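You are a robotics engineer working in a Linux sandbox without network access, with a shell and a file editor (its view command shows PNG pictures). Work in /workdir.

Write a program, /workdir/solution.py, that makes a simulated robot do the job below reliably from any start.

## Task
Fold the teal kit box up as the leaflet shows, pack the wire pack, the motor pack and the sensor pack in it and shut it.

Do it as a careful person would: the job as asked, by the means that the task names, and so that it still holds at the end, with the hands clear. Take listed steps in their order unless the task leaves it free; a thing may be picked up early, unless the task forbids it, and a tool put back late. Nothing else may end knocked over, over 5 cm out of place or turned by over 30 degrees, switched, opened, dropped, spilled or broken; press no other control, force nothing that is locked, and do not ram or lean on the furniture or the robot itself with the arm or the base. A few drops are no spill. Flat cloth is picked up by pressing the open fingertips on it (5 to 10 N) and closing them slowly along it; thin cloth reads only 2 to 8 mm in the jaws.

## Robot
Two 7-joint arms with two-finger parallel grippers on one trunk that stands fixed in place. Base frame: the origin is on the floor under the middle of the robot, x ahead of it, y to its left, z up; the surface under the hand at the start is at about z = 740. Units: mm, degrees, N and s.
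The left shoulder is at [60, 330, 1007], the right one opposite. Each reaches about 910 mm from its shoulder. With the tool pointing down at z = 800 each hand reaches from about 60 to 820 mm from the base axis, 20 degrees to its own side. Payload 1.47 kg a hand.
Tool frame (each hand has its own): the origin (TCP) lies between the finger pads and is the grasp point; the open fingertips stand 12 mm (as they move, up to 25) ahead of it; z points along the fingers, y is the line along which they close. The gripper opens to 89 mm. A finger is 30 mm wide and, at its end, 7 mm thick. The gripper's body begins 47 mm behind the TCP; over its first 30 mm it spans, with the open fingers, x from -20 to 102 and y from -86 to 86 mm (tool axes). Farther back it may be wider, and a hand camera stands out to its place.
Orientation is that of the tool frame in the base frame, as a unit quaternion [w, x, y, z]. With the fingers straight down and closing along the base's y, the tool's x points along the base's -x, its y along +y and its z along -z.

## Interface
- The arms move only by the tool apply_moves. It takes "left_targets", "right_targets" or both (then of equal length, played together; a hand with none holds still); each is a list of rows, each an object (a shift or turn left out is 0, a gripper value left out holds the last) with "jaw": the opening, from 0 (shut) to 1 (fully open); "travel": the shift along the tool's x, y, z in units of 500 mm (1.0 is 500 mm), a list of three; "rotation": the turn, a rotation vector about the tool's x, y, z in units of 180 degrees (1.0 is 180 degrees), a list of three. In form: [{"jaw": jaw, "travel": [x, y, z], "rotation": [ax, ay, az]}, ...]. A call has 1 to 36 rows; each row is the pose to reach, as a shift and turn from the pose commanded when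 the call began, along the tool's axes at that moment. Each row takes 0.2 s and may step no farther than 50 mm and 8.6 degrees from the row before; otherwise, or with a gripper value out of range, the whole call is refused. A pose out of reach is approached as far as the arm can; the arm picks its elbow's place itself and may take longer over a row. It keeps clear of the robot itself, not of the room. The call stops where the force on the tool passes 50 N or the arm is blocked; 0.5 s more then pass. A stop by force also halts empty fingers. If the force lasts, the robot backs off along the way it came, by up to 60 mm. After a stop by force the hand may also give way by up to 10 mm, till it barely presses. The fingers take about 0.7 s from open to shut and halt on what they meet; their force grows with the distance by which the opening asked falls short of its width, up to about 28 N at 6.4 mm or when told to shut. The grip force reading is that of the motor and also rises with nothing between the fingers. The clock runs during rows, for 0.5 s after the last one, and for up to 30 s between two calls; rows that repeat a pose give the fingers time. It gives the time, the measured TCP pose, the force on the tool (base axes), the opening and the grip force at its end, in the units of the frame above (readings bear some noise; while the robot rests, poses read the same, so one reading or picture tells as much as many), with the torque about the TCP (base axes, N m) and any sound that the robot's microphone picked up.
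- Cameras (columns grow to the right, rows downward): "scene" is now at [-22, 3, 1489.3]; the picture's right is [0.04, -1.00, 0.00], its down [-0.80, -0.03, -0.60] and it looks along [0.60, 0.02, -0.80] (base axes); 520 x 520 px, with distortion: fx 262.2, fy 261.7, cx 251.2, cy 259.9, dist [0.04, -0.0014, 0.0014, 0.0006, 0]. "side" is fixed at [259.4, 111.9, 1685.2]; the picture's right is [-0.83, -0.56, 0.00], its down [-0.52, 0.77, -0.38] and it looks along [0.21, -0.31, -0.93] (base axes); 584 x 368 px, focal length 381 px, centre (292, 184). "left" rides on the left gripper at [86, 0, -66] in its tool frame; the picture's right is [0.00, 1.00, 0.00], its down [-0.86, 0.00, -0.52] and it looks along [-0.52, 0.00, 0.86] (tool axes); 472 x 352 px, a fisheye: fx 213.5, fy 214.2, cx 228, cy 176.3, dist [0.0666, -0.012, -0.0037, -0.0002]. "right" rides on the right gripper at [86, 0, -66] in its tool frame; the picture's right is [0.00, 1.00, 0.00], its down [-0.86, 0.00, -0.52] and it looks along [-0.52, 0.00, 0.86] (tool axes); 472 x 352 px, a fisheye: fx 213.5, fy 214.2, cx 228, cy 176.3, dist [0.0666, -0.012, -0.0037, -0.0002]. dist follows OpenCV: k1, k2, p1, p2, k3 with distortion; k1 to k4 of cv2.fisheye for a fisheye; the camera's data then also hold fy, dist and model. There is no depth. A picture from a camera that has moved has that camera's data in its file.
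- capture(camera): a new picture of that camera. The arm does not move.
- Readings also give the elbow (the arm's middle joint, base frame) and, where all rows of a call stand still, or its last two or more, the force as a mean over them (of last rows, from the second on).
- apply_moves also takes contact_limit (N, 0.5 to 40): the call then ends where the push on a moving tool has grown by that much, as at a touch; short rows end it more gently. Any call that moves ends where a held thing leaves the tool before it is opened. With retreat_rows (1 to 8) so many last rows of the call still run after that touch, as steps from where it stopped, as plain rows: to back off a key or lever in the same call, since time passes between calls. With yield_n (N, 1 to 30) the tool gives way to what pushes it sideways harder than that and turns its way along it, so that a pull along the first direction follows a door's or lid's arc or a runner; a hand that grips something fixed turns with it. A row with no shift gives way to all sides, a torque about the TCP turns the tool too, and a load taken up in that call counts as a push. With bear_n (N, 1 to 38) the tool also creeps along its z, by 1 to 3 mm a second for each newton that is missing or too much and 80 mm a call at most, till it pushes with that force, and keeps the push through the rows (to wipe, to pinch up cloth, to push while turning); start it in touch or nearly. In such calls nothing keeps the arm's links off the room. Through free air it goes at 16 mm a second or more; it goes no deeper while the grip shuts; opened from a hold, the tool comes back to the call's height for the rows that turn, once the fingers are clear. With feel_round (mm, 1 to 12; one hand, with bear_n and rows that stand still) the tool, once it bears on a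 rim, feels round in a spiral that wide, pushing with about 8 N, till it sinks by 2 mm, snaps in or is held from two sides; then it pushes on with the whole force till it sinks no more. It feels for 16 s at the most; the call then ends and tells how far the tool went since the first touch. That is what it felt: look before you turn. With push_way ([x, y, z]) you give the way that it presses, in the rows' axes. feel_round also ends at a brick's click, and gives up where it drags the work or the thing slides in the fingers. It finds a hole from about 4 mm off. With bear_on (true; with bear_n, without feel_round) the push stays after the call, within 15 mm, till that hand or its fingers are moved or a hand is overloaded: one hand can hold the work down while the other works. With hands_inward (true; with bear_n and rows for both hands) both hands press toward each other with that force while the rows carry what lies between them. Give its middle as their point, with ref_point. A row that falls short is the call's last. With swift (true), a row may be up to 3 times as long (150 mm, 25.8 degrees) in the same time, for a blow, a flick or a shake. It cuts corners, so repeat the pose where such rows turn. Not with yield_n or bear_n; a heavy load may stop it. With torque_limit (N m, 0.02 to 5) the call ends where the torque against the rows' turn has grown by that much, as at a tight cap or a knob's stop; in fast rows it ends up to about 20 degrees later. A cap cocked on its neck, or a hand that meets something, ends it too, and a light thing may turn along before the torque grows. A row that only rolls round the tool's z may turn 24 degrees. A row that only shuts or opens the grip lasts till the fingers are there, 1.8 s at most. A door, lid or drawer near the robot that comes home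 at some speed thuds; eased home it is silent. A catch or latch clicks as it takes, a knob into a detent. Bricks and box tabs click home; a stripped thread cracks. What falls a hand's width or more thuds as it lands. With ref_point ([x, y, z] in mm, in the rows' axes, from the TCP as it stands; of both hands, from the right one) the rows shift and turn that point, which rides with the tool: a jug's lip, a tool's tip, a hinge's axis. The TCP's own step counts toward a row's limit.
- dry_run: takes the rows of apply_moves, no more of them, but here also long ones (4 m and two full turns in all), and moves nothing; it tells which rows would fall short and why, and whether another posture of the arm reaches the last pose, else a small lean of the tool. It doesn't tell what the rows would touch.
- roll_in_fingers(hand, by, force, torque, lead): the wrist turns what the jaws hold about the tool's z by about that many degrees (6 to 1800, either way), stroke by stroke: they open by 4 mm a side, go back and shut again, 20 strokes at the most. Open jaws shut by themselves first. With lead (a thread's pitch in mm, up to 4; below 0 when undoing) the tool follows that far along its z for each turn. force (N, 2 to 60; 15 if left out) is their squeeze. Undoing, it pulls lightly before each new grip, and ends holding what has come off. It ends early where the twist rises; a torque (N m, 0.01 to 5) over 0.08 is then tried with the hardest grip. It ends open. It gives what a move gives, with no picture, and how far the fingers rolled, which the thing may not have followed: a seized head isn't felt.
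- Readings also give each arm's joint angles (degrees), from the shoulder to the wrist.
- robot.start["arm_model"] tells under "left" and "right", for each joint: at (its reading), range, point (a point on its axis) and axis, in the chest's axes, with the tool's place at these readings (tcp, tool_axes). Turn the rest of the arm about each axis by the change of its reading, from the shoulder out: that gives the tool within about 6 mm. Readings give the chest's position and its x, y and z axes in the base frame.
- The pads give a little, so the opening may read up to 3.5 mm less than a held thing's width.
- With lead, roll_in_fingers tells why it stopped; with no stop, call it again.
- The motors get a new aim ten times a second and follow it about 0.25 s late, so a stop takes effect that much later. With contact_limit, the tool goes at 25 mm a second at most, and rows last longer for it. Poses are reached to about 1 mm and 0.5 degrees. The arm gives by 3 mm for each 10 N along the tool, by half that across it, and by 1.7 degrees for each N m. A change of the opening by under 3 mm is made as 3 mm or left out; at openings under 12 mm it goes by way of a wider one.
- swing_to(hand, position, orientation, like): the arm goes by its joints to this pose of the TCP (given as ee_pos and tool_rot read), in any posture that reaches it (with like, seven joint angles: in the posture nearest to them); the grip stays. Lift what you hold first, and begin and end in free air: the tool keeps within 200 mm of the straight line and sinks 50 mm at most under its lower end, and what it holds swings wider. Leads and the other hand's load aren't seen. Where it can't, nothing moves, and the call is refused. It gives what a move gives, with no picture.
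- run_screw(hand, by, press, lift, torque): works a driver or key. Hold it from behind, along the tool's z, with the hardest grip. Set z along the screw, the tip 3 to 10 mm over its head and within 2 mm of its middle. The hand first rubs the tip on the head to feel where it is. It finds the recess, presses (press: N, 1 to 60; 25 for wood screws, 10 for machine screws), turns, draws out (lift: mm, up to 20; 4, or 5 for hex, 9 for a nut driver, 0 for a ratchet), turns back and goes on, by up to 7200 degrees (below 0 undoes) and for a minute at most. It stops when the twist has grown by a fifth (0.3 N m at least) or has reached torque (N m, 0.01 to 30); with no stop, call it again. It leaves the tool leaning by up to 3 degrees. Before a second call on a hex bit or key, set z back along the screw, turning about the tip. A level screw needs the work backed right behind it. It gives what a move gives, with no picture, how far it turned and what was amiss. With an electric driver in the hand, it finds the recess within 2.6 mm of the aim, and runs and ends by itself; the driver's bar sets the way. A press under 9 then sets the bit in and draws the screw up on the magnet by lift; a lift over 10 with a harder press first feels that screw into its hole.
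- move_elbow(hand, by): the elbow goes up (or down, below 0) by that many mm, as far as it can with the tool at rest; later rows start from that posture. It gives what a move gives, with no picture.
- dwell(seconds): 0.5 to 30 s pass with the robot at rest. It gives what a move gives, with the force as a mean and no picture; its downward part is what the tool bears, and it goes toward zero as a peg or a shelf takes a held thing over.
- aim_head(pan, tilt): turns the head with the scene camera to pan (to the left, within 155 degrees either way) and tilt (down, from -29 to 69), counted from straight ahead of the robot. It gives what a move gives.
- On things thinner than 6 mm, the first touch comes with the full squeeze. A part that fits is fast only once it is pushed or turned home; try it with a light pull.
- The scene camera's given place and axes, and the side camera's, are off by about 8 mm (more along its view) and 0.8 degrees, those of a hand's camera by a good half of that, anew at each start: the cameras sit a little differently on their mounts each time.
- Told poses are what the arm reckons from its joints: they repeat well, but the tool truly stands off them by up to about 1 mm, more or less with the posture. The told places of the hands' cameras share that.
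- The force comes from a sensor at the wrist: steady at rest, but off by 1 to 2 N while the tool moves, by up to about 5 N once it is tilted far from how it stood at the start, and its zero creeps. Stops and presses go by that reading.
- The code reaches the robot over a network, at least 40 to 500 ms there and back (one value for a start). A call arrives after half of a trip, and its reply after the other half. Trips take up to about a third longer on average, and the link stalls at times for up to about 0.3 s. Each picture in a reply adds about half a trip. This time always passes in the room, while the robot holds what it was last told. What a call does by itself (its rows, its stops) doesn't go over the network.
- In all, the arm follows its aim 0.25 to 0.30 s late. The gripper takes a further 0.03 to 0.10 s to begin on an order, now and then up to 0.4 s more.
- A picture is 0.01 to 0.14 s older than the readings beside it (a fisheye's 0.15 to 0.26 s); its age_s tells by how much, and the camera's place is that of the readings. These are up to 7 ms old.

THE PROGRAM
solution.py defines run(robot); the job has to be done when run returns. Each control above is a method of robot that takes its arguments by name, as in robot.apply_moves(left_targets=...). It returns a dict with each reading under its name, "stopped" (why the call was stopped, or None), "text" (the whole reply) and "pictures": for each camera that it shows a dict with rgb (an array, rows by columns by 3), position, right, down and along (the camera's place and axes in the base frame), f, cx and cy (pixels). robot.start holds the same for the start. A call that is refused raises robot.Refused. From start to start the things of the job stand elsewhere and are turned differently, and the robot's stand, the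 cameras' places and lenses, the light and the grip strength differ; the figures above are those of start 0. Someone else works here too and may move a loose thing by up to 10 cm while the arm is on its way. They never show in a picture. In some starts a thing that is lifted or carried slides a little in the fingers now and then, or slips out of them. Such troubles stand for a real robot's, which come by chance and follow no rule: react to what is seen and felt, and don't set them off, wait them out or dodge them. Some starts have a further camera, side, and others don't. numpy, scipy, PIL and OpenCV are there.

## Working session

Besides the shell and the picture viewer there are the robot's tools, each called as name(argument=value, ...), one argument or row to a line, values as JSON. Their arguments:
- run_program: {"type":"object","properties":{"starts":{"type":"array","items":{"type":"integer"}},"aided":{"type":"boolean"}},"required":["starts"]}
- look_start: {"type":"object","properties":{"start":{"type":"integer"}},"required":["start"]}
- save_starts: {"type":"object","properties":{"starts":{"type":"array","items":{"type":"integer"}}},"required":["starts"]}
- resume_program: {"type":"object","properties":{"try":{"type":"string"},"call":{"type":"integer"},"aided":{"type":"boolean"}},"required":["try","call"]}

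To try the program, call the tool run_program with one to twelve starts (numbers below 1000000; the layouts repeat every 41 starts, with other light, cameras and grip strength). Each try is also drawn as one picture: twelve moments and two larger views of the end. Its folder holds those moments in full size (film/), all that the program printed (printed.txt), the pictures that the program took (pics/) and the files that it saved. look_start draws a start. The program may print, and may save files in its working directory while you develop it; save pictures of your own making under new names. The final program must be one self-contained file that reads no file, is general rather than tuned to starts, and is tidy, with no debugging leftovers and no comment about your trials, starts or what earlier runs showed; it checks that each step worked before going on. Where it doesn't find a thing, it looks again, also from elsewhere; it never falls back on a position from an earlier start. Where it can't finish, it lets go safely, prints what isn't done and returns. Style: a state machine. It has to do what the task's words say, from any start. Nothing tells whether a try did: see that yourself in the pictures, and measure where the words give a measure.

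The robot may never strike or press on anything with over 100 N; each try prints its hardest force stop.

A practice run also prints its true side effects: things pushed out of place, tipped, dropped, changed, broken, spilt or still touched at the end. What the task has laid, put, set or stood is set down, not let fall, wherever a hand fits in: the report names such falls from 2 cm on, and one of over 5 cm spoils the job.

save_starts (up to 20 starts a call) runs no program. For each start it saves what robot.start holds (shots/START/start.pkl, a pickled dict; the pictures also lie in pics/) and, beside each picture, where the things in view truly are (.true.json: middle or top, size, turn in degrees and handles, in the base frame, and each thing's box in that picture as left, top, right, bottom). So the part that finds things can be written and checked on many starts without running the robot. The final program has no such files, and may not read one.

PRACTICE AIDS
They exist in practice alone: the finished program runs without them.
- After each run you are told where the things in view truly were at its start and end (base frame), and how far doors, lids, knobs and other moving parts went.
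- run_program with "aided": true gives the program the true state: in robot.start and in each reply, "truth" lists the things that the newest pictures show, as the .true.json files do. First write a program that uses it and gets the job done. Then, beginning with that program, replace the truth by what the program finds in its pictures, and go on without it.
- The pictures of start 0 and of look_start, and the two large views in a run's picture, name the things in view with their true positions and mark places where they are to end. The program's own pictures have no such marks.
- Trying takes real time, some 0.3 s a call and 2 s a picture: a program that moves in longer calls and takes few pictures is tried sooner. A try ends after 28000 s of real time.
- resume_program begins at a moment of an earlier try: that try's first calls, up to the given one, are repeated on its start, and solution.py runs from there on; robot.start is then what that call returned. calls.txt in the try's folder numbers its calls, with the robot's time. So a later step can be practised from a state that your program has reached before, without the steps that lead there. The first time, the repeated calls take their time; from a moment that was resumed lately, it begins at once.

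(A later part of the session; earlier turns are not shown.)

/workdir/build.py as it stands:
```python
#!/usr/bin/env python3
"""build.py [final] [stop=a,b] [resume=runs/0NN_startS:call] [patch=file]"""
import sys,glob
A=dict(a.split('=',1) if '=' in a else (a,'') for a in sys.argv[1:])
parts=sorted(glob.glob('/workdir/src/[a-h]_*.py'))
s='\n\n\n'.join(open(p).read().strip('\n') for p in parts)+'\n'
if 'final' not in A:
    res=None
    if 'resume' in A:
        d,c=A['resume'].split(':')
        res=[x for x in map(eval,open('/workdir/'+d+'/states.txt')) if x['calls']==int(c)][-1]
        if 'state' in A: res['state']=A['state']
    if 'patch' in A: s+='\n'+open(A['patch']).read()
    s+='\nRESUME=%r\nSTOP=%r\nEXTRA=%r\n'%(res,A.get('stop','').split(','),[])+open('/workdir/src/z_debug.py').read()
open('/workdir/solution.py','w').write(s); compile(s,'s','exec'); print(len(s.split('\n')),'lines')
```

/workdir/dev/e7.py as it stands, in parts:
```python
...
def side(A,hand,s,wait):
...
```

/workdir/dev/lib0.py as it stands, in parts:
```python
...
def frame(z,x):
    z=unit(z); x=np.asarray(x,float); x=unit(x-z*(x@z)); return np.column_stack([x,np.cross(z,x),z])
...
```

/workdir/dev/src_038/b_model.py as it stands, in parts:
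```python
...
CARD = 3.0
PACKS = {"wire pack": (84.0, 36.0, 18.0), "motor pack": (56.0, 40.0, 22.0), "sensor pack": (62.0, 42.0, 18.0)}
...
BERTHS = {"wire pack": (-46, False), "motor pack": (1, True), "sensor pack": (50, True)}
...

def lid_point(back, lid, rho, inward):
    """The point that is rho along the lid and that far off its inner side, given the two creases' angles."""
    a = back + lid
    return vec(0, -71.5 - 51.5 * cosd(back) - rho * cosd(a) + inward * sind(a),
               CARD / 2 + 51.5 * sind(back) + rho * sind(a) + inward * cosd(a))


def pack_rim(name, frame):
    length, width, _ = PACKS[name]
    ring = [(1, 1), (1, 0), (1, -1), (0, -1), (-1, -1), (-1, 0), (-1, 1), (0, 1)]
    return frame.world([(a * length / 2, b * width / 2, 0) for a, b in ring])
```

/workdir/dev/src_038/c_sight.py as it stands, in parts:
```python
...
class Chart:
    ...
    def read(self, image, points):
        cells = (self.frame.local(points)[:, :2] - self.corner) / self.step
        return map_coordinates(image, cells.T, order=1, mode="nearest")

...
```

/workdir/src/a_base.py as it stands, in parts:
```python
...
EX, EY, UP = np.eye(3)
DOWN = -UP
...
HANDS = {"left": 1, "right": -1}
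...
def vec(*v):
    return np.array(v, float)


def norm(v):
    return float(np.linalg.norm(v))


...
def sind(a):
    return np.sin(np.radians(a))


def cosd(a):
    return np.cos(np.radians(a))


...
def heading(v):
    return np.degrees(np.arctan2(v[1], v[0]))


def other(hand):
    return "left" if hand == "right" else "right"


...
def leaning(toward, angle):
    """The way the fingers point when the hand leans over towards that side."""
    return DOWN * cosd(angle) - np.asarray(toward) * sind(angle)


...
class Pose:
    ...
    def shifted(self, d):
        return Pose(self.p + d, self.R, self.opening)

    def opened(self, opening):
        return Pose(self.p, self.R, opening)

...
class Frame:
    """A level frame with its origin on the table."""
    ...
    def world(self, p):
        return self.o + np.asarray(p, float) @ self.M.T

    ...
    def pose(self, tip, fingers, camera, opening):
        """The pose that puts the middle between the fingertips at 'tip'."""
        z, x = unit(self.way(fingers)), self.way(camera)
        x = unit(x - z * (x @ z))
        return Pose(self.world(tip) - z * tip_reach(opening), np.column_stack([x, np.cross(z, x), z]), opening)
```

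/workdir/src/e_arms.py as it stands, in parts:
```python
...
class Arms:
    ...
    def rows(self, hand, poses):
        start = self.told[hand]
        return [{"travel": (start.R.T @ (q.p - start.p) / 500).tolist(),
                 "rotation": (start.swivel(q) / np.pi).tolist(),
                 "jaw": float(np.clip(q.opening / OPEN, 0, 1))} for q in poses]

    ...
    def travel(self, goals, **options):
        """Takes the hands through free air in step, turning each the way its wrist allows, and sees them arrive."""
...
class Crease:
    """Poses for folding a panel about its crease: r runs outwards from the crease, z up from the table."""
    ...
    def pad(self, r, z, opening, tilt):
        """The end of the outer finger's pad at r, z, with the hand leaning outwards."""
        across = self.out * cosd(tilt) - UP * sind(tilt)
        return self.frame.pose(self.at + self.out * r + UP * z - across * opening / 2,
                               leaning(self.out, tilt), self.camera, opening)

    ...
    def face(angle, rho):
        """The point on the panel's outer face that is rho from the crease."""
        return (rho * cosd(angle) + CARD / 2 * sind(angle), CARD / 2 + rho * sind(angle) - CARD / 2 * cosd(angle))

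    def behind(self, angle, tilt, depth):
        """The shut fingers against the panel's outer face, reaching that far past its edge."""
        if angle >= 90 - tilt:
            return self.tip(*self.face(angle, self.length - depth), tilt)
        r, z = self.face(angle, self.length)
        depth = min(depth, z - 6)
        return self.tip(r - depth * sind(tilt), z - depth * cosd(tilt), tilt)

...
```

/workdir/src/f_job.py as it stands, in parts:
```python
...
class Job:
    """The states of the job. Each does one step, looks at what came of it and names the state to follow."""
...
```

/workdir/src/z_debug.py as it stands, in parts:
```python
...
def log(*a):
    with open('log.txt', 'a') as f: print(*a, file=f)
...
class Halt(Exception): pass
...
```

run_program(
  starts=[22,1,21,13,27],
  aided=true,
)

```text
start 22: the program ran to its end; ended at 919 s after 459 calls; force stops 0; side effects: none; picture: runs/039_start22/film.png
truly, at the start (base frame, mm): teal kit box middle [400.0, -81.0, 741.0], turned -177.0 degrees; wire pack middle [312.0, 132.0, 749.0], turned -173.0 degrees; teal kit box inside top [400.0, -83.0, 743.0], turned -177.0 degrees; motor pack middle [325.0, 207.0, 751.0], turned -143.0 degrees; sensor pack middle [463.0, 208.0, 749.0], turned 122.0 degrees; teal kit box back wall middle [405.0, -179.0, 741.0], turned to -0.0 degrees (shut 90.0, open 0.0); teal kit box left back ear middle [517.0, -173.0, 741.0], turned to 0.0 degrees (shut 90.0, open 0.0); teal kit box left side middle [512.0, -76.0, 741.0], turned to -0.0 degrees (shut 90.0, open 0.0); box leaflet middle [683.0, -178.0, 873.0], turned -90.0 degrees; teal kit box lid middle [409.0, -271.0, 741.0], turned to -0.0 degrees (shut 90.0, open 0.0); teal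 kit box front wall middle [395.0, 16.0, 741.0], turned to -0.0 degrees (shut 90.0, open 0.0); teal kit box left lid wing middle [511.0, -269.0, 741.0], turned to 0.0 degrees (shut 90.0, open 0.0); teal kit box right back ear middle [293.0, -184.0, 741.0], turned to 0.0 degrees (shut 90.0, open 0.0); teal kit box right side middle [288.0, -87.0, 741.0], turned to -0.0 degrees (shut 90.0, open 0.0); teal kit box left front ear middle [507.0, 21.0, 741.0], turned to -0.0 degrees (shut 90.0, open 0.0); teal kit box wall top middle [394.0, 45.0, 741.0], turned to -0.0 degrees (shut 90.0, open 0.0)
truly, at the end (base frame, mm): teal kit box middle [418.0, 98.0, 741.0], turned -179.0 degrees; wire pack middle [370.0, 97.0, 752.0], turned -90.0 degrees; teal kit box inside top [418.0, 97.0, 743.0], turned -179.0 degrees; motor pack middle [420.0, 100.0, 754.0], turned -89.0 degrees; sensor pack middle [469.0, 99.0, 752.0], turned 92.0 degrees; teal kit box wall top middle [417.0, 167.0, 793.0], turned to 81.3 degrees (shut 90.0, open 0.0); teal kit box inner wall middle [417.0, 163.0, 768.0], turned to 97.8 degrees (shut 90.0, open 0.0); teal kit box front wall middle [417.0, 170.0, 767.0], turned to 89.5 degrees (shut 90.0, open 0.0); teal kit box lid middle [418.0, 91.0, 790.0], turned to 94.5 degrees (shut 90.0, open 0.0); teal kit box lid flap middle [417.0, 159.0, 767.0], turned to 85.3 degrees (shut 90.0, open 0.0); teal kit box left front ear middle [475.0, 167.0, 767.0], turned to 89.6 degrees (shut 90.0, open 0.0); teal kit box right front ear middle [360.0, 166.0, 767.0], turned to 89.6 degrees (shut 90.0, open 0.0); teal kit box left lid wing middle [500.0, 94.0, 771.0], turned to 90.3 degrees (shut 90.0, open 0.0); teal kit box right lid wing middle [335.0, 93.0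, 771.0], turned to 88.7 degrees (shut 90.0, open 0.0); teal kit box left side middle [505.0, 99.0, 767.0], turned to 89.6 degrees (shut 90.0, open 0.0); teal kit box right side middle [331.0, 98.0, 767.0], turned to 89.6 degrees (shut 90.0, open 0.0)
truly, parts that move: teal kit box back wall turns from 90 (shut) to 0 (open) degrees: -0 at the start, -4.6 to 90.5 on the way, 87.6 at the end; teal kit box left back ear turns from 90 (shut) to 0 (open) degrees: 0 at the start, -21.3 to 146.3 on the way, 89.6 at the end; teal kit box left side turns from 90 (shut) to 0 (open) degrees: -0 at the start, -0 to 143.8 on the way, 89.6 at the end; teal kit box lid turns from 90 (shut) to 0 (open) degrees: -0 at the start, -0.1 to 94.5 on the way, 94.5 at the end; teal kit box front wall turns from 90 (shut) to 0 (open) degrees: -0 at the start, -0.1 to 91 on the way, 89.5 at the end; teal kit box left lid wing turns from 90 (shut) to 0 (open) degrees: 0 at the start, 0 to 152.6 on the way, 90.3 at the end; teal kit box right back ear turns from 90 (shut) to 0 (open) degrees: 0 at the start, -19.8 to 144.4 on the way, 89.6 at the end; teal kit box right side turns from 90 (shut) to 0 (open) degrees: -0 at the start, -0 to 143.2 on the way, 89.6 at the end
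fold_sides: the finger missed the edge
roll_front: the edge slipped off the finger
The box is folded, packed and shut.

start 1: the program ran to its end; ended at 1105 s after 568 calls; force stops 0; side effects: none; picture: runs/039_start1/film.png
truly, at the start (base frame, mm): teal kit box middle [639.0, -108.0, 741.0], turned -166.0 degrees; wire pack middle [368.0, 58.0, 749.0], turned 1.0 degrees; teal kit box inside top [639.0, -109.0, 743.0], turned -166.0 degrees; motor pack middle [432.0, -7.0, 751.0], turned 42.0 degrees; sensor pack middle [522.0, 158.0, 749.0], turned 118.0 degrees; teal kit box right side middle [530.0, -135.0, 741.0], turned to -0.0 degrees (shut 90.0, open 0.0); teal kit box right back ear middle [553.0, -229.0, 741.0], turned to 0.0 degrees (shut 90.0, open 0.0); teal kit box right front ear middle [506.0, -40.0, 741.0], turned to -0.0 degrees (shut 90.0, open 0.0); ceiling light key middle [770.0, 275.0, 1100.0], slid to -0.0 (shut 0.0, open 2.0); teal kit box right lid wing middle [587.0, -319.0, 741.0], turned to 0.0 degrees (shut 90.0, open 0.0); teal kit box back wall middle [662.0, -202.0, 741.0], turned to -0.0 degrees (shut 90.0, open 0.0); teal kit box front wall middle [615.0, -13.0, 741.0], turned to -0.0 degrees (shut 90.0, open 0.0); teal kit box wall top middle [608.0, 15.0, 741.0], turned to -0.0 degrees (shut 90.0, open 0.0); teal kit box inner wall middle [601.0, 42.0, 741.0], turned to -0.0 degrees (shut 90.0, open 0.0); door lever middle [503.0, 589.0, 1021.0], turned to -0.0 degrees (shut 0.0, open 40.0); teal kit box lid middle [685.0, -291.0, 741.0], turned to -0.0 degrees (shut 90.0, open 0.0)
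truly, at the end (base frame, mm): teal kit box middle [446.0, 28.0, 741.0], turned -141.0 degrees; wire pack middle [407.0, -1.0, 752.0], turned 129.0 degrees; teal kit box inside top [447.0, 27.0, 743.0], turned -141.0 degrees; motor pack middle [445.0, 30.0, 754.0], turned 130.0 degrees; sensor pack middle [482.0, 61.0, 752.0], turned 130.0 degrees; teal kit box wall top middle [403.0, 82.0, 793.0], turned to 83.4 degrees (shut 90.0, open 0.0); teal kit box right front ear middle [358.0, 45.0, 768.0], turned to 89.7 degrees (shut 90.0, open 0.0); teal kit box front wall middle [401.0, 84.0, 767.0], turned to 89.5 degrees (shut 90.0, open 0.0); teal kit box inner wall middle [405.0, 79.0, 768.0], turned to 95.7 degrees (shut 90.0, open 0.0); teal kit box lid flap middle [603.0, -166.0, 817.0], turned to 56.3 degrees (shut 90.0, open 0.0); teal kit box right side middle [378.0, -26.0, 767.0], turned to 88.8 degrees (shut 90.0, open 0.0); teal kit box left front ear middle [448.0, 118.0, 768.0], turned to 89.9 degrees (shut 90.0, open 0.0); teal kit box right lid wing middle [494.0, -164.0, 791.0], turned to 86.9 degrees (shut 90.0, open 0.0); teal kit box left lid wing middle [622.0, -61.0, 791.0], turned to 93.2 degrees (shut 90.0, open 0.0); teal kit box lid middle [562.0, -115.0, 772.0], turned to 14.8 degrees (shut 90.0, open 0.0); teal kit box right back ear middle [446.0, -65.0, 768.0], turned to 81.4 degrees (shut 90.0, open 0.0)
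truly, parts that move: teal kit box right side turns from 90 (shut) to 0 (open) degrees: -0 at the start, -0 to 143.1 on the way, 88.8 at the end; teal kit box right back ear turns from 90 (shut) to 0 (open) degrees: 0 at the start, -19.5 to 146.2 on the way, 81.4 at the end; teal kit box right front ear turns from 90 (shut) to 0 (open) degrees: -0 at the start, -19.5 to 144.5 on the way, 89.7 at the end; ceiling light key slides from 0 (shut) to 2 (open) mm: -0 at the start, -0 to -0 on the way, -0 at the end; teal kit box right lid wing turns from 90 (shut) to 0 (open) degrees: 0 at the start, 0 to 150 on the way, 86.9 at the end; teal kit box back wall turns from 90 (shut) to 0 (open) degrees: -0 at the start, -0.8 to 28.9 on the way, 6.7 at the end; teal kit box front wall turns from 90 (shut) to 0 (open) degrees: -0 at the start, -0.1 to 91.4 on the way, 89.5 at the end; teal kit box wall top turns from 90 (shut) to 0 (open) degrees: -0 at the start, -0 to 141.6 on the way, 83.4 at the end
fold_sides: the box can't be brought to its place
fold_sides: the grip on the wire pack failed
The box is folded, packed and shut.

start 21: the program ran to its end; ended at 925 s after 420 calls; force stops 1, the hardest at 57 N; side effects: none; picture: runs/039_start21/film.png
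truly, at the start (base frame, mm): teal kit box middle [377.0, -262.0, 741.0], turned -157.0 degrees; wire pack middle [336.0, 66.0, 749.0], turned -146.0 degrees; teal kit box inside top [378.0, -264.0, 743.0], turned -157.0 degrees; motor pack middle [455.0, 6.0, 751.0], turned 161.0 degrees; sensor pack middle [631.0, 22.0, 749.0], turned -63.0 degrees; teal kit box back wall middle [415.0, -352.0, 741.0], turned to -0.0 degrees (shut 90.0, open 0.0); teal kit box left back ear middle [518.0, -308.0, 741.0], turned to 0.0 degrees (shut 90.0, open 0.0); teal kit box lid middle [450.0, -437.0, 741.0], turned to -0.0 degrees (shut 90.0, open 0.0); teal kit box right back ear middle [311.0, -394.0, 741.0], turned to 0.0 degrees (shut 90.0, open 0.0); teal kit box left side middle [481.0, -219.0, 741.0], turned to -0.0 degrees (shut 90.0, open 0.0); teal kit box left front ear middle [443.0, -129.0, 741.0], turned to -0.0 degrees (shut 90.0, open 0.0); teal kit box left lid wing middle [545.0, -401.0, 741.0], turned to 0.0 degrees (shut 90.0, open 0.0); teal kit box right side middle [274.0, -305.0, 741.0], turned to -0.0 degrees (shut 90.0, open 0.0); ceiling light key middle [789.0, -50.0, 1100.0], slid to -0.0 (shut 0.0, open 2.0); teal kit box right lid wing middle [358.0, -478.0, 741.0], turned to 0.0 degrees (shut 90.0, open 0.0); box leaflet middle [692.0, -347.0, 873.0], turned -90.0 degrees
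truly, at the end (base frame, mm): teal kit box middle [419.0, 43.0, 741.0], turned 173.0 degrees; wire pack middle [371.0, 44.0, 752.0], turned -96.0 degrees; teal kit box inside top [419.0, 41.0, 743.0], turned 173.0 degrees; motor pack middle [420.0, 42.0, 754.0], turned 84.0 degrees; sensor pack middle [469.0, 38.0, 752.0], turned -97.0 degrees; teal kit box wall top middle [427.0, 111.0, 793.0], turned to 82.7 degrees (shut 90.0, open 0.0); teal kit box inner wall middle [427.0, 107.0, 768.0], turned to 96.5 degrees (shut 90.0, open 0.0); teal kit box front wall middle [428.0, 114.0, 767.0], turned to 89.5 degrees (shut 90.0, open 0.0); teal kit box right front ear middle [370.0, 118.0, 767.0], turned to 89.6 degrees (shut 90.0, open 0.0); teal kit box left front ear middle [484.0, 103.0, 767.0], turned to 89.6 degrees (shut 90.0, open 0.0); teal kit box lid middle [395.0, -145.0, 741.0], turned to 0.0 degrees (shut 90.0, open 0.0); teal kit box right back ear middle [352.0, -22.0, 767.0], turned to 82.4 degrees (shut 90.0, open 0.0); teal kit box left back ear middle [467.0, -37.0, 767.0], turned to 80.7 degrees (shut 90.0, open 0.0); teal kit box back wall middle [407.0, -54.0, 741.0], turned to -0.0 degrees (shut 90.0, open 0.0); teal kit box right side middle [333.0, 53.0, 767.0], turned to 89.8 degrees (shut 90.0, open 0.0); teal kit box left side middle [504.0, 32.0, 767.0], turned to 90.2 degrees (shut 90.0, open 0.0)
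truly, parts that move: teal kit box back wall turns from 90 (shut) to 0 (open) degrees: -0 at the start, -0.3 to 0.3 on the way, -0 at the end; teal kit box left back ear turns from 90 (shut) to 0 (open) degrees: 0 at the start, -70.3 to 143.6 on the way, 80.7 at the end; teal kit box lid turns from 90 (shut) to 0 (open) degrees: -0 at the start, -0.1 to 0.2 on the way, 0 at the end; teal kit box right back ear turns from 90 (shut) to 0 (open) degrees: 0 at the start, -32 to 146.5 on the way, 82.4 at the end; teal kit box left side turns from 90 (shut) to 0 (open) degrees: -0 at the start, -0 to 158.3 on the way, 90.2 at the end; teal kit box left front ear turns from 90 (shut) to 0 (open) degrees: -0 at the start, -70.4 to 148.1 on the way, 89.6 at the end; teal kit box left lid wing turns from 90 (shut) to 0 (open) degrees: 0 at the start, 0 to 0.4 on the way, 0.4 at the end; teal kit box right side turns from 90 (shut) to 0 (open) degrees: -0 at the start, -0 to 147.5 on the way, 89.8 at the end
fold_sides: stopped in row 14 (right hand): the force on the tool passed its limit at 57 N (the readings are from after the stop); the commanded pose is now the measured one
fold_wings: a hand can't get to its place
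fold_wings: a hand can't get to its place
fold_wings: a hand can't get to its place
Not done: stopped at fold_wings.

start 13: the program ran to its end; ended at 835 s after 432 calls; force stops 1, the hardest at 50 N; side effects: none; picture: runs/039_start13/film.png
truly, at the start (base frame, mm): teal kit box middle [350.0, -269.0, 741.0], turned 174.0 degrees; wire pack middle [269.0, -21.0, 749.0], turned 84.0 degrees; teal kit box inside top [349.0, -271.0, 743.0], turned 174.0 degrees; motor pack middle [563.0, 5.0, 751.0], turned -145.0 degrees; sensor pack middle [379.0, 66.0, 749.0], turned 74.0 degrees; teal kit box left side middle [461.0, -282.0, 741.0], turned to -0.0 degrees (shut 90.0, open 0.0); box leaflet middle [639.0, -297.0, 873.0], turned -93.0 degrees; teal kit box left back ear middle [450.0, -378.0, 741.0], turned to 0.0 degrees (shut 90.0, open 0.0); teal kit box back wall middle [339.0, -366.0, 741.0], turned to -0.0 degrees (shut 90.0, open 0.0); teal kit box left front ear middle [472.0, -185.0, 741.0], turned to -0.0 degrees (shut 90.0, open 0.0); teal kit box left lid wing middle [429.0, -472.0, 741.0], turned to 0.0 degrees (shut 90.0, open 0.0); teal kit box front wall middle [361.0, -173.0, 741.0], turned to -0.0 degrees (shut 90.0, open 0.0); teal kit box lid middle [328.0, -458.0, 741.0], turned to -0.0 degrees (shut 90.0, open 0.0); teal kit box wall top middle [364.0, -144.0, 741.0], turned to -0.0 degrees (shut 90.0, open 0.0); teal kit box right side middle [238.0, -257.0, 741.0], turned to -0.0 degrees (shut 90.0, open 0.0); teal kit box right back ear middle [228.0, -353.0, 741.0], turned to 0.0 degrees (shut 90.0, open 0.0)
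truly, at the end (base frame, mm): teal kit box middle [376.0, 50.0, 742.0], turned 176.0 degrees; wire pack middle [331.0, 52.0, 752.0], turned 86.0 degrees; teal kit box inside top [376.0, 48.0, 743.0], turned 176.0 degrees; motor pack middle [377.0, 48.0, 754.0], turned 86.0 degrees; sensor pack middle [425.0, 46.0, 752.0], turned 86.0 degrees; teal kit box wall top middle [381.0, 118.0, 793.0], turned to 84.1 degrees (shut 90.0, open 0.0); teal kit box inner wall middle [381.0, 115.0, 768.0], turned to 95.1 degrees (shut 90.0, open 0.0); teal kit box front wall middle [381.0, 122.0, 767.0], turned to 89.5 degrees (shut 90.0, open 0.0); teal kit box left front ear middle [438.0, 114.0, 768.0], turned to 89.6 degrees (shut 90.0, open 0.0); teal kit box right front ear middle [323.0, 122.0, 767.0], turned to 89.6 degrees (shut 90.0, open 0.0); teal kit box lid middle [364.0, -139.0, 741.0], turned to 0.0 degrees (shut 90.0, open 0.0); teal kit box right back ear middle [313.0, -19.0, 767.0], turned to 80.7 degrees (shut 90.0, open 0.0); teal kit box left back ear middle [430.0, -26.0, 768.0], turned to 81.0 degrees (shut 90.0, open 0.0); teal kit box back wall middle [370.0, -47.0, 742.0], turned to -0.0 degrees (shut 90.0, open 0.0); teal kit box left side middle [463.0, 44.0, 767.0], turned to 88.9 degrees (shut 90.0, open 0.0); teal kit box right side middle [290.0, 56.0, 767.0], turned to 89.5 degrees (shut 90.0, open 0.0)
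truly, parts that move: teal kit box left side turns from 90 (shut) to 0 (open) degrees: -0 at the start, -0 to 145.2 on the way, 88.9 at the end; teal kit box left back ear turns from 90 (shut) to 0 (open) degrees: 0 at the start, -25.1 to 145.2 on the way, 81 at the end; teal kit box back wall turns from 90 (shut) to 0 (open) degrees: -0 at the start, -0.4 to 0.3 on the way, -0 at the end; teal kit box left front ear turns from 90 (shut) to 0 (open) degrees: -0 at the start, -25.2 to 144.3 on the way, 89.6 at the end; teal kit box left lid wing turns from 90 (shut) to 0 (open) degrees: 0 at the start, 0 to 0.4 on the way, 0.4 at the end; teal kit box front wall turns from 90 (shut) to 0 (open) degrees: -0 at the start, -0.1 to 91.9 on the way, 89.5 at the end; teal kit box lid turns from 90 (shut) to 0 (open) degrees: -0 at the start, -0.1 to 0.2 on the way, 0 at the end; teal kit box wall top turns from 90 (shut) to 0 (open) degrees: -0 at the start, -0 to 142.7 on the way, 84.1 at the end
fold_sides: the finger missed the edge
fold_wings: stopped in row 3 (left hand): the force on the tool passed its limit at 50 N (the readings are from after the stop); the commanded pose is now the measured one
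fold_wings: the finger missed the edge
fold_wings: the finger missed the edge
Not done: stopped at fold_wings.

start 27: the program ran to its end; ended at 897 s after 415 calls; force stops 0; side effects: none; picture: runs/039_start27/film.png
truly, at the start (base frame, mm): teal kit box middle [493.0, -189.0, 741.0], turned 11.0 degrees; wire pack middle [570.0, 184.0, 749.0], turned 166.0 degrees; teal kit box inside top [493.0, -187.0, 743.0], turned 11.0 degrees; motor pack middle [427.0, 217.0, 751.0], turned -24.0 degrees; sensor pack middle [737.0, 186.0, 749.0], turned -125.0 degrees; teal kit box back wall middle [475.0, -93.0, 741.0], turned to -0.0 degrees (shut 90.0, open 0.0); teal kit box left back ear middle [365.0, -115.0, 741.0], turned to 0.0 degrees (shut 90.0, open 0.0); teal kit box left side middle [383.0, -210.0, 741.0], turned to -0.0 degrees (shut 90.0, open 0.0); teal kit box lid middle [457.0, -3.0, 741.0], turned to 0.0 degrees (shut 90.0, open 0.0); teal kit box left lid wing middle [357.0, -19.0, 741.0], turned to 0.0 degrees (shut 90.0, open 0.0); teal kit box lid flap middle [441.0, 83.0, 741.0], turned to 0.0 degrees (shut 90.0, open 0.0); teal kit box right back ear middle [585.0, -73.0, 741.0], turned to 0.0 degrees (shut 90.0, open 0.0); teal kit box front wall middle [511.0, -284.0, 741.0], turned to -0.0 degrees (shut 90.0, open 0.0); teal kit box right side middle [603.0, -168.0, 741.0], turned to -0.0 degrees (shut 90.0, open 0.0); teal kit box left front ear middle [401.0, -305.0, 741.0], turned to -0.0 degrees (shut 90.0, open 0.0); teal kit box wall top middle [516.0, -313.0, 741.0], turned to -0.0 degrees (shut 90.0, open 0.0)
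truly, at the end (base frame, mm): teal kit box middle [476.0, 77.0, 741.0], turned 180.0 degrees; wire pack middle [431.0, 77.0, 752.0], turned 90.0 degrees; teal kit box inside top [476.0, 75.0, 743.0], turned 180.0 degrees; motor pack middle [476.0, 77.0, 754.0], turned -90.0 degrees; sensor pack middle [526.0, 77.0, 752.0], turned -90.0 degrees; teal kit box wall top middle [476.0, 146.0, 793.0], turned to 83.6 degrees (shut 90.0, open 0.0); teal kit box inner wall middle [476.0, 142.0, 768.0], turned to 95.5 degrees (shut 90.0, open 0.0); teal kit box front wall middle [476.0, 149.0, 767.0], turned to 89.5 degrees (shut 90.0, open 0.0); teal kit box left front ear middle [534.0, 145.0, 768.0], turned to 89.6 degrees (shut 90.0, open 0.0); teal kit box right front ear middle [419.0, 146.0, 767.0], turned to 89.6 degrees (shut 90.0, open 0.0); teal kit box lid middle [476.0, -112.0, 741.0], turned to 0.0 degrees (shut 90.0, open 0.0); teal kit box left back ear middle [535.0, 5.0, 768.0], turned to 81.6 degrees (shut 90.0, open 0.0); teal kit box right back ear middle [417.0, 5.0, 767.0], turned to 81.5 degrees (shut 90.0, open 0.0); teal kit box back wall middle [476.0, -20.0, 741.0], turned to -0.0 degrees (shut 90.0, open 0.0); teal kit box left side middle [563.0, 77.0, 767.0], turned to 88.9 degrees (shut 90.0, open 0.0); teal kit box right side middle [389.0, 77.0, 767.0], turned to 89.3 degrees (shut 90.0, open 0.0)
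truly, parts that move: teal kit box back wall turns from 90 (shut) to 0 (open) degrees: -0 at the start, -0.4 to 0.3 on the way, -0 at the end; teal kit box left back ear turns from 90 (shut) to 0 (open) degrees: 0 at the start, -19.9 to 144.8 on the way, 81.6 at the end; teal kit box left side turns from 90 (shut) to 0 (open) degrees: -0 at the start, -0 to 143.3 on the way, 88.9 at the end; teal kit box lid turns from 90 (shut) to 0 (open) degrees: 0 at the start, -0.2 to 0.3 on the way, 0 at the end; teal kit box left lid wing turns from 90 (shut) to 0 (open) degrees: 0 at the start, 0 to 0.5 on the way, 0.5 at the end; teal kit box lid flap turns from 90 (shut) to 0 (open) degrees: 0 at the start, 0 to 0.2 on the way, 0.2 at the end; teal kit box right back ear turns from 90 (shut) to 0 (open) degrees: 0 at the start, -26.4 to 144.9 on the way, 81.5 at the end; teal kit box front wall turns from 90 (shut) to 0 (open) degrees: -0 at the start, -0.1 to 91.1 on the way, 89.5 at the end
pack: stopped in row 5 (right hand): the held thing left the tool; the commanded pose is now the measured one
fold_wings: the edge slipped off the finger
fold_wings: the edge slipped off the finger
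fold_wings: the edge slipped off the finger
Not done: stopped at fold_wings.
```

```bash
cd /workdir && cat > L2 <<'E'
#!/usr/bin/env python3
"""terse log: only what's amiss"""
import sys,glob,re,os
n=sys.argv[1] if len(sys.argv)>1 else sorted(os.listdir('/workdir/runs'))[-1][:3]
for d in sorted(glob.glob('/workdir/runs/%s_*'%n)):
    if len(sys.argv)>2 and d.split('start')[-1] not in sys.argv[2:]: continue
    o='== '+d.split('/')[-1]+': '; last=''
    for l in open(d+'/log.txt'):
        l=l.rstrip()
        if re.match(r'[a-z_]+ #',l): o+=' '+l.split()[0][-7:]+l.split()[1]; continue
        e=re.search(r'err\(([^)]*)\)',l); e=[abs(float(x)) for x in e[1].split()] if e else [0,0,0]
        big=max(e[:2])>2.5 or e[2]>1.3
        ag=re.search(r'ag([\d.]+)',l); ag=float(ag[1]) if ag else 1
        if l.startswith('  look'):
            P=re.findall(r'([A-Z]+)=(-?\d+)/(\S+)',l)
            bad=['%s=%s/%s'%p for p in P if p[2]!='None' and abs(float(p[1])-float(p[2]))>(9 if p[0].endswith('E') else 4)]
            if big or ag<0.62 or bad: o+='\n  '+l[2:l.index('ag')+7]+' '.join(bad)+'\n'
            elif P: o+=' ['+' '.join('%s=%s'%(p[0],p[1]) for p in P if not p[0].endswith('E') or abs(int(p[1]))>12 and abs(int(p[1])-82)>7)+']'
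        elif l.startswith('  glance'):
            if big or ag<0.5: o+='\n'+l+'\n'
        elif l.startswith('  pick'): o+=' pick:'+l.split()[2][0]+l.split()[4][0].upper()+(l[l.index('('):] if big else '')
        elif l.startswith('  slide'): o+=' slide'+l.split('->')[1].split('err')[0].rstrip()
        elif l.startswith('  cal'): o+=' '+l[6:l.index('table')]
        elif 'heard' in l: o+=' <'+l.split('heard: ')[-1][:40]+'>'
        elif l.startswith('   !'):
            m=re.sub(r'out of reach, approached as far as the arm can: row \d+ \(|the commanded pose.*|\(the readings.*?\)|\.0| hand|the ','',l[5:])
            if re.sub(r'[\d]+','',m)!=last: o+='\n  !'+m[:110]+'\n'
            last=re.sub(r'[\d]+','',m)
        else: o+='\n'+l[:(400 if l.startswith('END') else 110)]+'\n'
    print(re.sub(r'\n+','\n',o).rstrip())
E
chmod +x L2; ./L2
```

```text
== 039_start1:  survey#0 librate#6 z739.8 err(-0.7 0.6 0.6)  d_sides#31 pick:sR pick:wR pick:mR slide (554 -51 15) pick:sL slide (557 -48 16)
  SETBACK #110 the box can't be brought to its place
 recover#110 d_sides#118 [NS=86]
  SETBACK #155 the grip on the wire pack failed
 recover#155 d_sides#162 pick:wR pick:mL pick:sL slide (518 -2 30) [FS=88 FFE=-14] rn_ears#246 [NS=85 FS=85] [NS=83 FS=86] l_front#297 [WT=83] k_front#327 <click, click> [FW=87] pack#371 pick:wR pick:mL pick:sL d_wings#416
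  glance #418 err(-0.5 1.7 0.8) ag0.47
 slide (425 96 46)
  glance #435 err(-2.9 1.4 0.8) ag0.82
 [NWG=91]
  glance #466 err(-2.6 1.1 0.3) ag0.74
 [FWG=94] ld_flap#490 [FLAP=55] ise_lid#520
  glance #522 err(-1.7 3.2 0.6) ag0.45
 slide (447 11 40) hut_lid#544
  !#547 right row 3: arm is stretched; short by 24 mm and 2 degrees)
 check#563
  look #568 (445 29 39) err(-0.7 1.6 0.4) ag0.67 BW=92/6.7 LID=85/14.8
END 1105s cpu 27s FW=89.5 WT=83.4 IW=95.7 BW=6.7 LID=14.8 FLAP=56.3 NS=88.8 NWG=86.9 NBE=81.4 NFE=89.7 FS=88.8 FWG=93.2 FBE=80.3 FFE=89.9
== 039_start13:  survey#0 librate#6 z739.7 err(-0.0 0.2 -0.4)  d_sides#28 [FS=87] pick:wR pick:sL pick:mR slide (370 -55 -4)
  glance #125 err(-1.0 -0.7 -0.9) ag0.40
  SETBACK #134 the finger missed the edge
 recover#134 [NS=1] d_sides#141
  glance #150 err(-0.7 0.0 -0.4) ag0.46
 [NS=85] rn_ears#173 [NS=85 FS=83] [NS=83 FS=85] l_front#222 [WT=84] k_front#249 <click, click> [FW=89] pack#293 pick:wR pick:mR pick:sL d_wings#336 slide (377 49 -4)
  !#363 left row 3: arm would meet other arm; short by 5 mm and 0 degrees)
  !#369 stopped in row 3 (left): force on tool passed its limit at 50 N ; 
  SETBACK #369 stopped in row 3 (left hand): the force on the tool passed its limit at 50 N (the readings are 
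 recover#369 [NWG=9] d_wings#377
  !#385 left row 1: arm would meet other arm; short by 4 mm and 0 degrees)
  SETBACK #396 the finger missed the edge
 recover#396 [NWG=9] d_wings#404
  SETBACK #424 the finger missed the edge
 recover#424 [NWG=9]
END 835s cpu 24s FW=89.5 WT=84.1 IW=95.1 FLAP=0.3 NS=89.5 NWG=10.2 NBE=80.7 NFE=89.6 FS=88.9 FWG=0.4 FBE=81 FFE=89.6
== 039_start21:  survey#0 librate#6 z741.0 err(0.3 -0.3 1.2)  d_sides#28 slide (379 -201 24)
  glance #45 err(-0.5 -2.9 1.0) ag0.74
 [FS=75] [FS=95 FBE=-39 FFE=-39] pick:wR pick:mR(457 6) err(1.8 -0.5 1.8) o56.8 slide (406 -100 2)
  glance #138 err(1.6 3.3 0.9) ag0.70
 [NS=76]
  glance #168 err(1.9 4.4 0.6) ag0.56
  !#171 stopped in row 14 (right): force on tool passed its limit at 57 N ; 
  SETBACK #171 stopped in row 14 (right hand): the force on the tool passed its limit at 57 N (the readings ar
 recover#171 [NS=87 NBE=-14 NFE=-14] d_sides#178 rn_ears#178
  glance #180 err(1.6 2.9 0.8) ag0.70
 slide (406 -100 2) [NS=85 FS=86]
  glance #227 err(2.7 -2.2 1.0) ag0.90
 [NS=84 FS=86] l_front#237
  glance #243 err(2.9 -0.6 1.1) ag0.79
 [WT=83] k_front#267
  glance #273 err(2.9 -0.7 0.8) ag0.81
 <click, click> [FW=90] pack#317 pick:wR pick:mL pick:sL(631 21) err(-1.4 0.3 2.1) o62.4 d_wings#360
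  glance #363 err(-0.2 1.6 1.4) ag0.59
 slide (421 40 -7)
  !#378 left row 5: arm would meet other arm; short by 31 mm and 1 degrees)
  SETBACK #380 a hand can't get to its place
 recover#380 d_wings#388
  SETBACK #396 a hand can't get to its place
 recover#396 d_wings#404
  SETBACK #412 a hand can't get to its place
 recover#412
END 924s cpu 25s FW=89.5 WT=82.7 IW=96.5 FLAP=0.3 NS=89.8 NWG=0.1 NBE=82.4 NFE=89.6 FS=90.2 FWG=0.4 FBE=80.7 FFE=89.6
== 039_start22:  survey#0 librate#6 z739.6 err(-0.1 1.3 -0.3)  d_sides#29
  SETBACK #46 the finger missed the edge
 recover#46 [NS=1] d_sides#53 [NS=85] pick:wR [FS=87] rn_ears#129 [NS=81 FS=85] [NS=81 FS=88] l_front#178
  SETBACK #198 the edge slipped off the finger
 recover#198
  look #205 (402 -79 3) err(0.2 1.0 -0.0) ag0.94 WT=33/27.9
 l_front#205 [WT=84] k_front#219 <click, click> [FW=87] pack#267 pick:wR pick:mL pick:sL d_wings#310 slide (384 88 0)
  !#340 left row 2: arm would meet other arm; short by 4 mm and 0 degrees)
 [NWG=88] [FWG=92] ld_flap#382 [FLAP=64] ise_lid#410 slide (419 93 0) hut_lid#436 check#455
  look #459 (418 99 1) err(0.0 0.7 0.6) ag0.80 LID=87/94.5
END 919s cpu 23s FW=89.5 WT=81.3 IW=97.8 BW=87.6 LID=94.5 FLAP=85.3 NS=89.6 NWG=88.7 NBE=89.6 NFE=89.6 FS=89.6 FWG=90.3 FBE=89.6 FFE=89.6
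== 039_start27:  survey#0 librate#6 z739.6 err(0.7 1.4 -0.4)  d_sides#30 [NS=87] slide (488 -114 0) [FS=86] rn_ears#110 [NS=85 FS=84] [NS=85 FS=84] l_front#160 [WT=85] k_front#188 <click, click> [FW=89] pack#251 pick:wL pick:mR
  SETBACK #274 stopped in row 5 (right hand): the held thing left the tool; the commanded pose is now the meas
 recover#274 pack#282 pick:mR pick:sL d_wings#310 slide (476 76 0)
  !#342 right row 3: arm would meet other arm; short by 5 mm and 0 degrees)
  SETBACK #344 the edge slipped off the finger
 recover#344 [NWG=-1] d_wings#352
  SETBACK #376 the edge slipped off the finger
 recover#376 [NWG=-1] d_wings#383
  SETBACK #407 the edge slipped off the finger
 recover#407 [NWG=-1]
END 896s cpu 19s FW=89.5 WT=83.6 IW=95.5 FLAP=0.2 NS=89.3 NWG=0.1 NBE=81.5 NFE=89.6 FS=88.9 FWG=0.5 FBE=81.6 FFE=89.6
```

```bash
cd /workdir && cat > T <<'E'
#!/bin/bash
# T run_start from to [regex of angles to keep]
awk -v a=$2 -v b=$3 '{n=substr($1,2)+0; if(n>=a&&n<=b) print}' /workdir/runs/$1/trace.txt | python3 -c "
import sys,re
for l in sys.stdin:
    h,t=l.rstrip().split('|'); w=h.split(); keep=re.findall(r'\b((?:${4:-XX})=\S+)',t); b=re.search(r'(T\d+ )?b\([^)]*\)',t)
    print((w[0]+' '+' '.join(w[2:])+' '+(b[0] if b and '$5' else '')+' '+' '.join(keep)).replace('-0 ','0 ').replace('-0)','0)'))"
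E
chmod +x T; ./T 039_start22 38 46 NS b; echo; ./T 039_start22 185 198 'FW|WT|IW' ; echo; ./T 039_start13 124 134 NS b
```

```text
#38 R(-122 2 5) F(0 0 0) o43 b(0 -2 0) 
#39 R(-121 2 3) F(-1 -3 7) o44 b(0 -2 0) 
#40 R(-114 3 5) F(-3 -1 6) o44 b(0 -2 0) 
#41 R(-108 2 7) F(0 0 0) o43 b(0 -2 0) 
#42 R(-105 3 7) F(0 0 0) o43 b(0 -2 0) 
#43 R(-103 2 7) F(0 0 0) o43 b(0 -2 0) 
#44 R(-99 2 7) F(0 0 0) o43 b(0 -2 0) 
#45 R(-96 3 7) F(0 0 0) o43 b(0 -2 0) 
#46 R(-93 3 7) F(0 0 0) o43 b(0 -2 0) 

#185 L(1 163 7) F(0 0 0) o46  
#186 L(1 163 3) F(0 0 1) o46  
#187 L(1 156 3) F(-1 1 2) o46  
#188 L(1 155 3) F(1 6 1) o47  
#189 L(1 155 3) F(1 9 1) o46  
#190 L(1 154 14) F(0 10 0) o47  FW=3 WT=4 IW=3
#191 L(1 151 26) F(2 11 1) o47  FW=5 WT=9 IW=8
#192 L(1 146 35) F(2 11 3) o47  FW=5 WT=15 IW=14
#193 L(1 135 44) F(1 7 4) o46  WT=36 IW=17
#194 L(1 125 51) F(1 6 6) o46  WT=49 IW=17
#195 L(0 113 51) F(0 3 1) o45  FW=8 WT=55 IW=15
#197 L(0 139 36) F(0 0 0) o45  FW=4 WT=35 IW=7
#198 L(0 172 41) F(0 0 0) o45  WT=28 IW=5

#124 R(-121 1 101) F(-1 0 0) o45 b(0 0 1) 
#126 R(-121 1 7) F(-1 0 0) o45 b(1 1 1) 
#127 R(-122 1 3) F(-2 -2 8) o46 b(1 1 1) 
#128 R(-115 1 4) F(-3 0 0) o46 b(1 1 1) 
#129 R(-109 1 6) F(-1 0 1) o45 b(1 1 1) 
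#130 R(-106 1 6) F(0 0 0) o45 b(1 0 1) 
#131 R(-103 1 6) F(-1 0 1) o45 b(1 0 1) 
#132 R(-100 1 7) F(-1 0 1) o45 b(1 0 1) 
#133 R(-98 1 6) F(-1 0 1) o45 b(1 0 1) 
#134 R(-94 1 6) F(-1 0 1) o45 b(1 0 1) 
```

```bash
cd /workdir && ./T 039_start13 354 369 'NWG|LID|BW' b; echo; ./T 039_start27 327 344 'NWG|LID|BW' b; echo; ./T 039_start1 533 547 'NWG|LID|BW' b
```

```text
#354 L(-110 -206 102) F(-1 0 0) o45 b(0 1 0) 
#356 L(-106 -205 7) F(0 0 0) o45 b(-2 1 0) 
#357 L(-107 -206 3) F(-1 0 2) o45 b(-2 1 0) 
#358 L(-101 -205 3) F(-3 0 1) o45 b(-2 1 0) 
#359 L(-100 -205 3) F(-9 2 1) o46 b(-2 1 0) 
#360 L(-100 -205 3) F(-11 3 2) o46 b(-2 1 0) 
#361 L(-100 -205 10) F(-12 3 -1) o47 b(-1 1 0) NWG=10
#362 L(-98 -205 19) F(-11 1 0) o47 b(-1 1 0) NWG=21
#363 L(-97 -205 20) F(-12 2 1) o47 b(-1 1 0) NWG=24
#364 L(-97 -205 21) F(-12 2 1) o47 b(-1 1 0) NWG=25
#365 L(-96 -205 21) F(-12 2 2) o47 b(-1 1 0) NWG=25
#366 L(-96 -205 21) F(-12 2 2) o47 b(-1 1 0) NWG=25
#367 L(-103 -205 11) F(-1 0 1) o45 b(-1 1 0) NWG=10
#368 L(-136 -207 18) F(-1 0 0) o45 b(-1 1 0) NWG=10
#369 L(-151 -206 2) F(-1 0 2) o14 b(-1 0 0) NWG=10

#327 L(58 -204 3) F(2 -1 24) o0 b(0 0 0) 
#328 L(58 -204 3) F(-1 2 32) o0 b(0 0 0) 
#329 L(58 -204 3) F(0 0 34) o0 b(0 0 0) 
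#330 R(-109 -205 103) F(0 0 0) o45 b(0 0 0) 
#332 R(-109 -205 6) F(0 0 0) o45 b(0 1 0) 
#333 R(-110 -206 2) F(0 0 0) o45 b(0 1 0) 
#334 R(-109 -206 1) F(0 0 1) o45 b(0 1 0) 
#335 R(-108 -206 1) F(-11 -2 6) o48 b(0 1 0) 
#336 R(-107 -206 1) F(-17 -1 5) o50 b(0 1 0) 
#337 R(-96 -205 12) F(0 0 0) o45 b(0 1 0) 
#338 R(-93 -206 20) F(0 0 0) o45 b(0 1 0) 
#339 R(-89 -207 25) F(0 0 0) o45 b(0 1 0) 
#340 R(-83 -207 30) F(0 0 0) o45 b(0 1 0) 
#341 R(-78 -207 33) F(0 0 0) o45 b(0 1 0) 
#342 R(-76 -206 33) F(0 0 0) o45 b(0 1 0) 
#343 R(-89 -206 21) F(0 0 0) o45 b(0 1 0) 
#344 R(-121 -205 30) F(0 0 0) o45 b(0 1 0) 

#533 L(86 48 71) F(0 1 0) o0 b(1 0 -1) NWG=89
#534 L(85 48 68) F(0 1 0) o0 b(1 0 -1) NWG=89
#535 L(85 49 64) F(-1 1 16) o0 b(1 0 -1) NWG=89
#536 L(85 49 63) F(0 1 19) o0 b(1 0 -1) NWG=89
#537 L(85 49 63) F(1 -1 20) o0 b(1 0 -1) NWG=89
#538 R(-82 -190 17) F(0 -1 1) o22 b(1 -1 -1) NWG=89
#539 R(-81 -191 17) F(0 -1 1) o3 b(1 -1 -1) NWG=90
#540 R(-80 -116 121) F(-2 -3 0) o3 T6 b(6 20 -5) BW=28 LID=41 NWG=85
#542 R(-81 -165 89) F(3 2 0) o3 T6 b(6 8 -2) LID=22 NWG=87
#543 R(-89 -169 88) F(0 -1 1) o24 b(11 14 -1) LID=15 NWG=87
#544 R(-92 -170 157) F(0 -1 1) o24 b(11 14 -1) LID=15 NWG=87
#545 R(-48 -215 200) F(0 -1 0) o0 b(11 14 -1) BW=7 NWG=87
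#546 R(-9 -284 159) F(-1 -1 0) o0 b(11 14 -1) BW=7 LID=15
#547 R(-10 -282 113) F(-1 -1 1) o0 b(11 14 -1) LID=15 NWG=87
```

```bash
cd /workdir && python3 - <<'E'
def sub(f,a,b,n=1):
    f='/workdir/src/'+f; s=open(f).read(); assert s.count(a)>=1,(f,a); open(f,'w').write(s.replace(a,b) if n==0 else s.replace(a,b,n))
s=open('/workdir/src/b_model.py').read()
a=s.index('\ndef lid_point'); b=s.index('def pack_rim')
open('/workdir/src/b_model.py','w').write(s[:a]+s[b:])
open('/workdir/src/e_arms.py','a').write('''

class Lid:
    """Poses for shutting the lid, given the angles of the back wall's and the lid's creases."""

    def __init__(self, frame):
        self.frame = frame
        self.on_pack = frame.pose((BERTHS["sensor pack"][0], 0, CARD + PACKS["sensor pack"][2] + 7 * sind(25)),
                                  leaning(EY, 25), EX, 0)
        self.on_rim = frame.pose((86.5, 56 - 15 * cosd(50), 52 + 15 * sind(50)), leaning(EY, 50), -EY, 0)

    @staticmethod
    def point(back, lid, rho, inward):
        """The point that is rho along the lid and that far off its inner side."""
        a = back + lid
        return vec(0, -71.5 - 51.5 * cosd(back) - rho * cosd(a) + inward * sind(a),
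                   CARD / 2 + 51.5 * sind(back) + rho * sind(a) + inward * cosd(a))

    def wing(self, back, lid, opening, short=0):
        """The fingers astride the near wing, or that far short of it."""
        fingers = leaning(EY, back + lid - 38)
        tip = self.point(back, lid, 68, 16) - EX * 82 - fingers * short
        return self.frame.pose(tip, fingers, EY, CARD).opened(opening)

    def push(self, back, lid, tilt, rho=105):
        """The shut fingers against the lid's outer face."""
        off = CARD / 2 + 7 * abs(sind(back + lid + tilt))
        return self.frame.pose(self.point(back, lid, rho, -off), leaning(-EY, tilt), EX, 0)

    def clamp(self, lid, gap=0.5):
        """One finger on the lid and one behind the back wall."""
        p, q = self.point(90, lid, 60, -CARD / 2), vec(0, -73 - gap, 29)
        return self.frame.pose((p + q) / 2, leaning(-EY, heading((p - q)[1:])), EX, norm(p - q))

    def tuck(self, lid, flap, rho, tilt, gap=0):
        """The shut fingers against the flap's outer face."""
        off = CARD / 2 + gap
        p = self.point(90, lid, 133 + rho * cosd(flap) + off * sind(flap), rho * sind(flap) - off * cosd(flap))
        return self.frame.pose(p + (EY * cosd(tilt) - UP * sind(tilt)) * 7, leaning(EY, tilt), EX, 0)
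''')
E
cat > dev/p_dry2.py <<'E'
def _cal(self):
    A = self.arms
    def dry(tr):
        n = max(map(len, tr.values()))
        t = self.robot.r.dry_run(**{h + '_targets': A.rows(h, t + t[-1:] * (n - len(t))) for h, t in tr.items()})['text']
        o = ''
        for h, body in re.findall(r'(left|right) hand would fall short: (.*)', t):
            m = re.search(r'\(row (\d+): ([^;]*); short by ([\d.]+) mm and ([\d.]+)', body)
            o += h[0].upper() + (m[1] + ('A' if 'other arm' in m[2] else 's' if 'stretched' in m[2] else 'j' if 'joint' in m[2] else 'b') + '%.0f' % max(float(m[3]), float(m[4])) if m else '?')
        return o or '.'
    A.travel({h: Frame(400, 200 * s, 740, 60 * s).pose((0, 0, 200), DOWN, EX, 20) for h, s in HANDS.items()})
    for yaw in (0, -15):
      for sx, worker, lean in ((-1, 'left', 0), (-1, 'left', 20), (-1, 'right', 0), (1, 'right', 0)):
        line = 'wing %d %s lean%d yaw%d:' % (sx, worker, lean, yaw)
        for x in (360, 410, 460):
            for y in (-200, -150, -100):
                f = Frame(*Frame(x, y, 740, yaw).world((0, 205, 0)), yaw); cam = EY * HANDS[worker]
                c = Crease(f, (82 * sx, -205, 0), EX * sx, cam, 43)
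                stage = f.pose(vec(sx * 60, -205, 130) + cam * 170, DOWN, cam, 45)
                spot = f.pose((-58 * sx, -205, 3), leaning(-cam, lean), EX if lean else -cam, 0)
                line += ' ' + dry({other(worker): [spot.shifted(UP * 80), spot], worker: [stage, stage, c.pad(49, 100, 45, 6), c.pad(49, 0, 45, 6), c.pad(13, 42, 45, 6), c.behind(90, 18, 12), c.behind(152, 20, 7)]})
            line += ' |'
        log(line)
    A.travel({h: Frame(400, 200 * s, 740, 0).pose((0, 0, 200), DOWN, EX, 20) for h, s in HANDS.items()})
    for yaw in (-15, 0, 20, 40):
        for x in (350, 400, 450, 500):
            line = 'lid yaw%d x%d:' % (yaw, x)
            for y in (-120, -50, 20, 90, 160):
                f = Frame(x, y, 740, yaw); L = Lid(f)
                up = f.pose((-40, -200, 200), DOWN, EX, 0); front = f.pose((0, 150, 130), leaning(EY, 40), EX, 0)
                a = dry({'left': [L.on_pack.shifted(UP * 80), L.on_pack], 'right': [L.wing(0, 0, 24, 50).shifted(UP * 50), L.wing(0, 0, 24), L.wing(40, 0, 0), L.wing(75, 0, 0), L.wing(38, 0, 24, 70), up]})
                b = dry({'left': [L.on_rim.shifted(UP * 40)] + [L.on_rim] * 4 + [front, L.tuck(64, 60, 32, 40), L.tuck(77, 105, 20, 25), front], 'right': [up, L.push(26, 0, 62, 165), L.push(50, 10, 58), L.push(90, 45, 54, 65), L.clamp(48), L.clamp(64), L.clamp(64), L.clamp(77), L.clamp(94)]})
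                line += ' %s/%s' % (a, b)
            log(line)
    raise Halt()
Job.calibrate = _cal
E
./build.py patch=dev/p_dry2.py
```

```text
1632 lines
```

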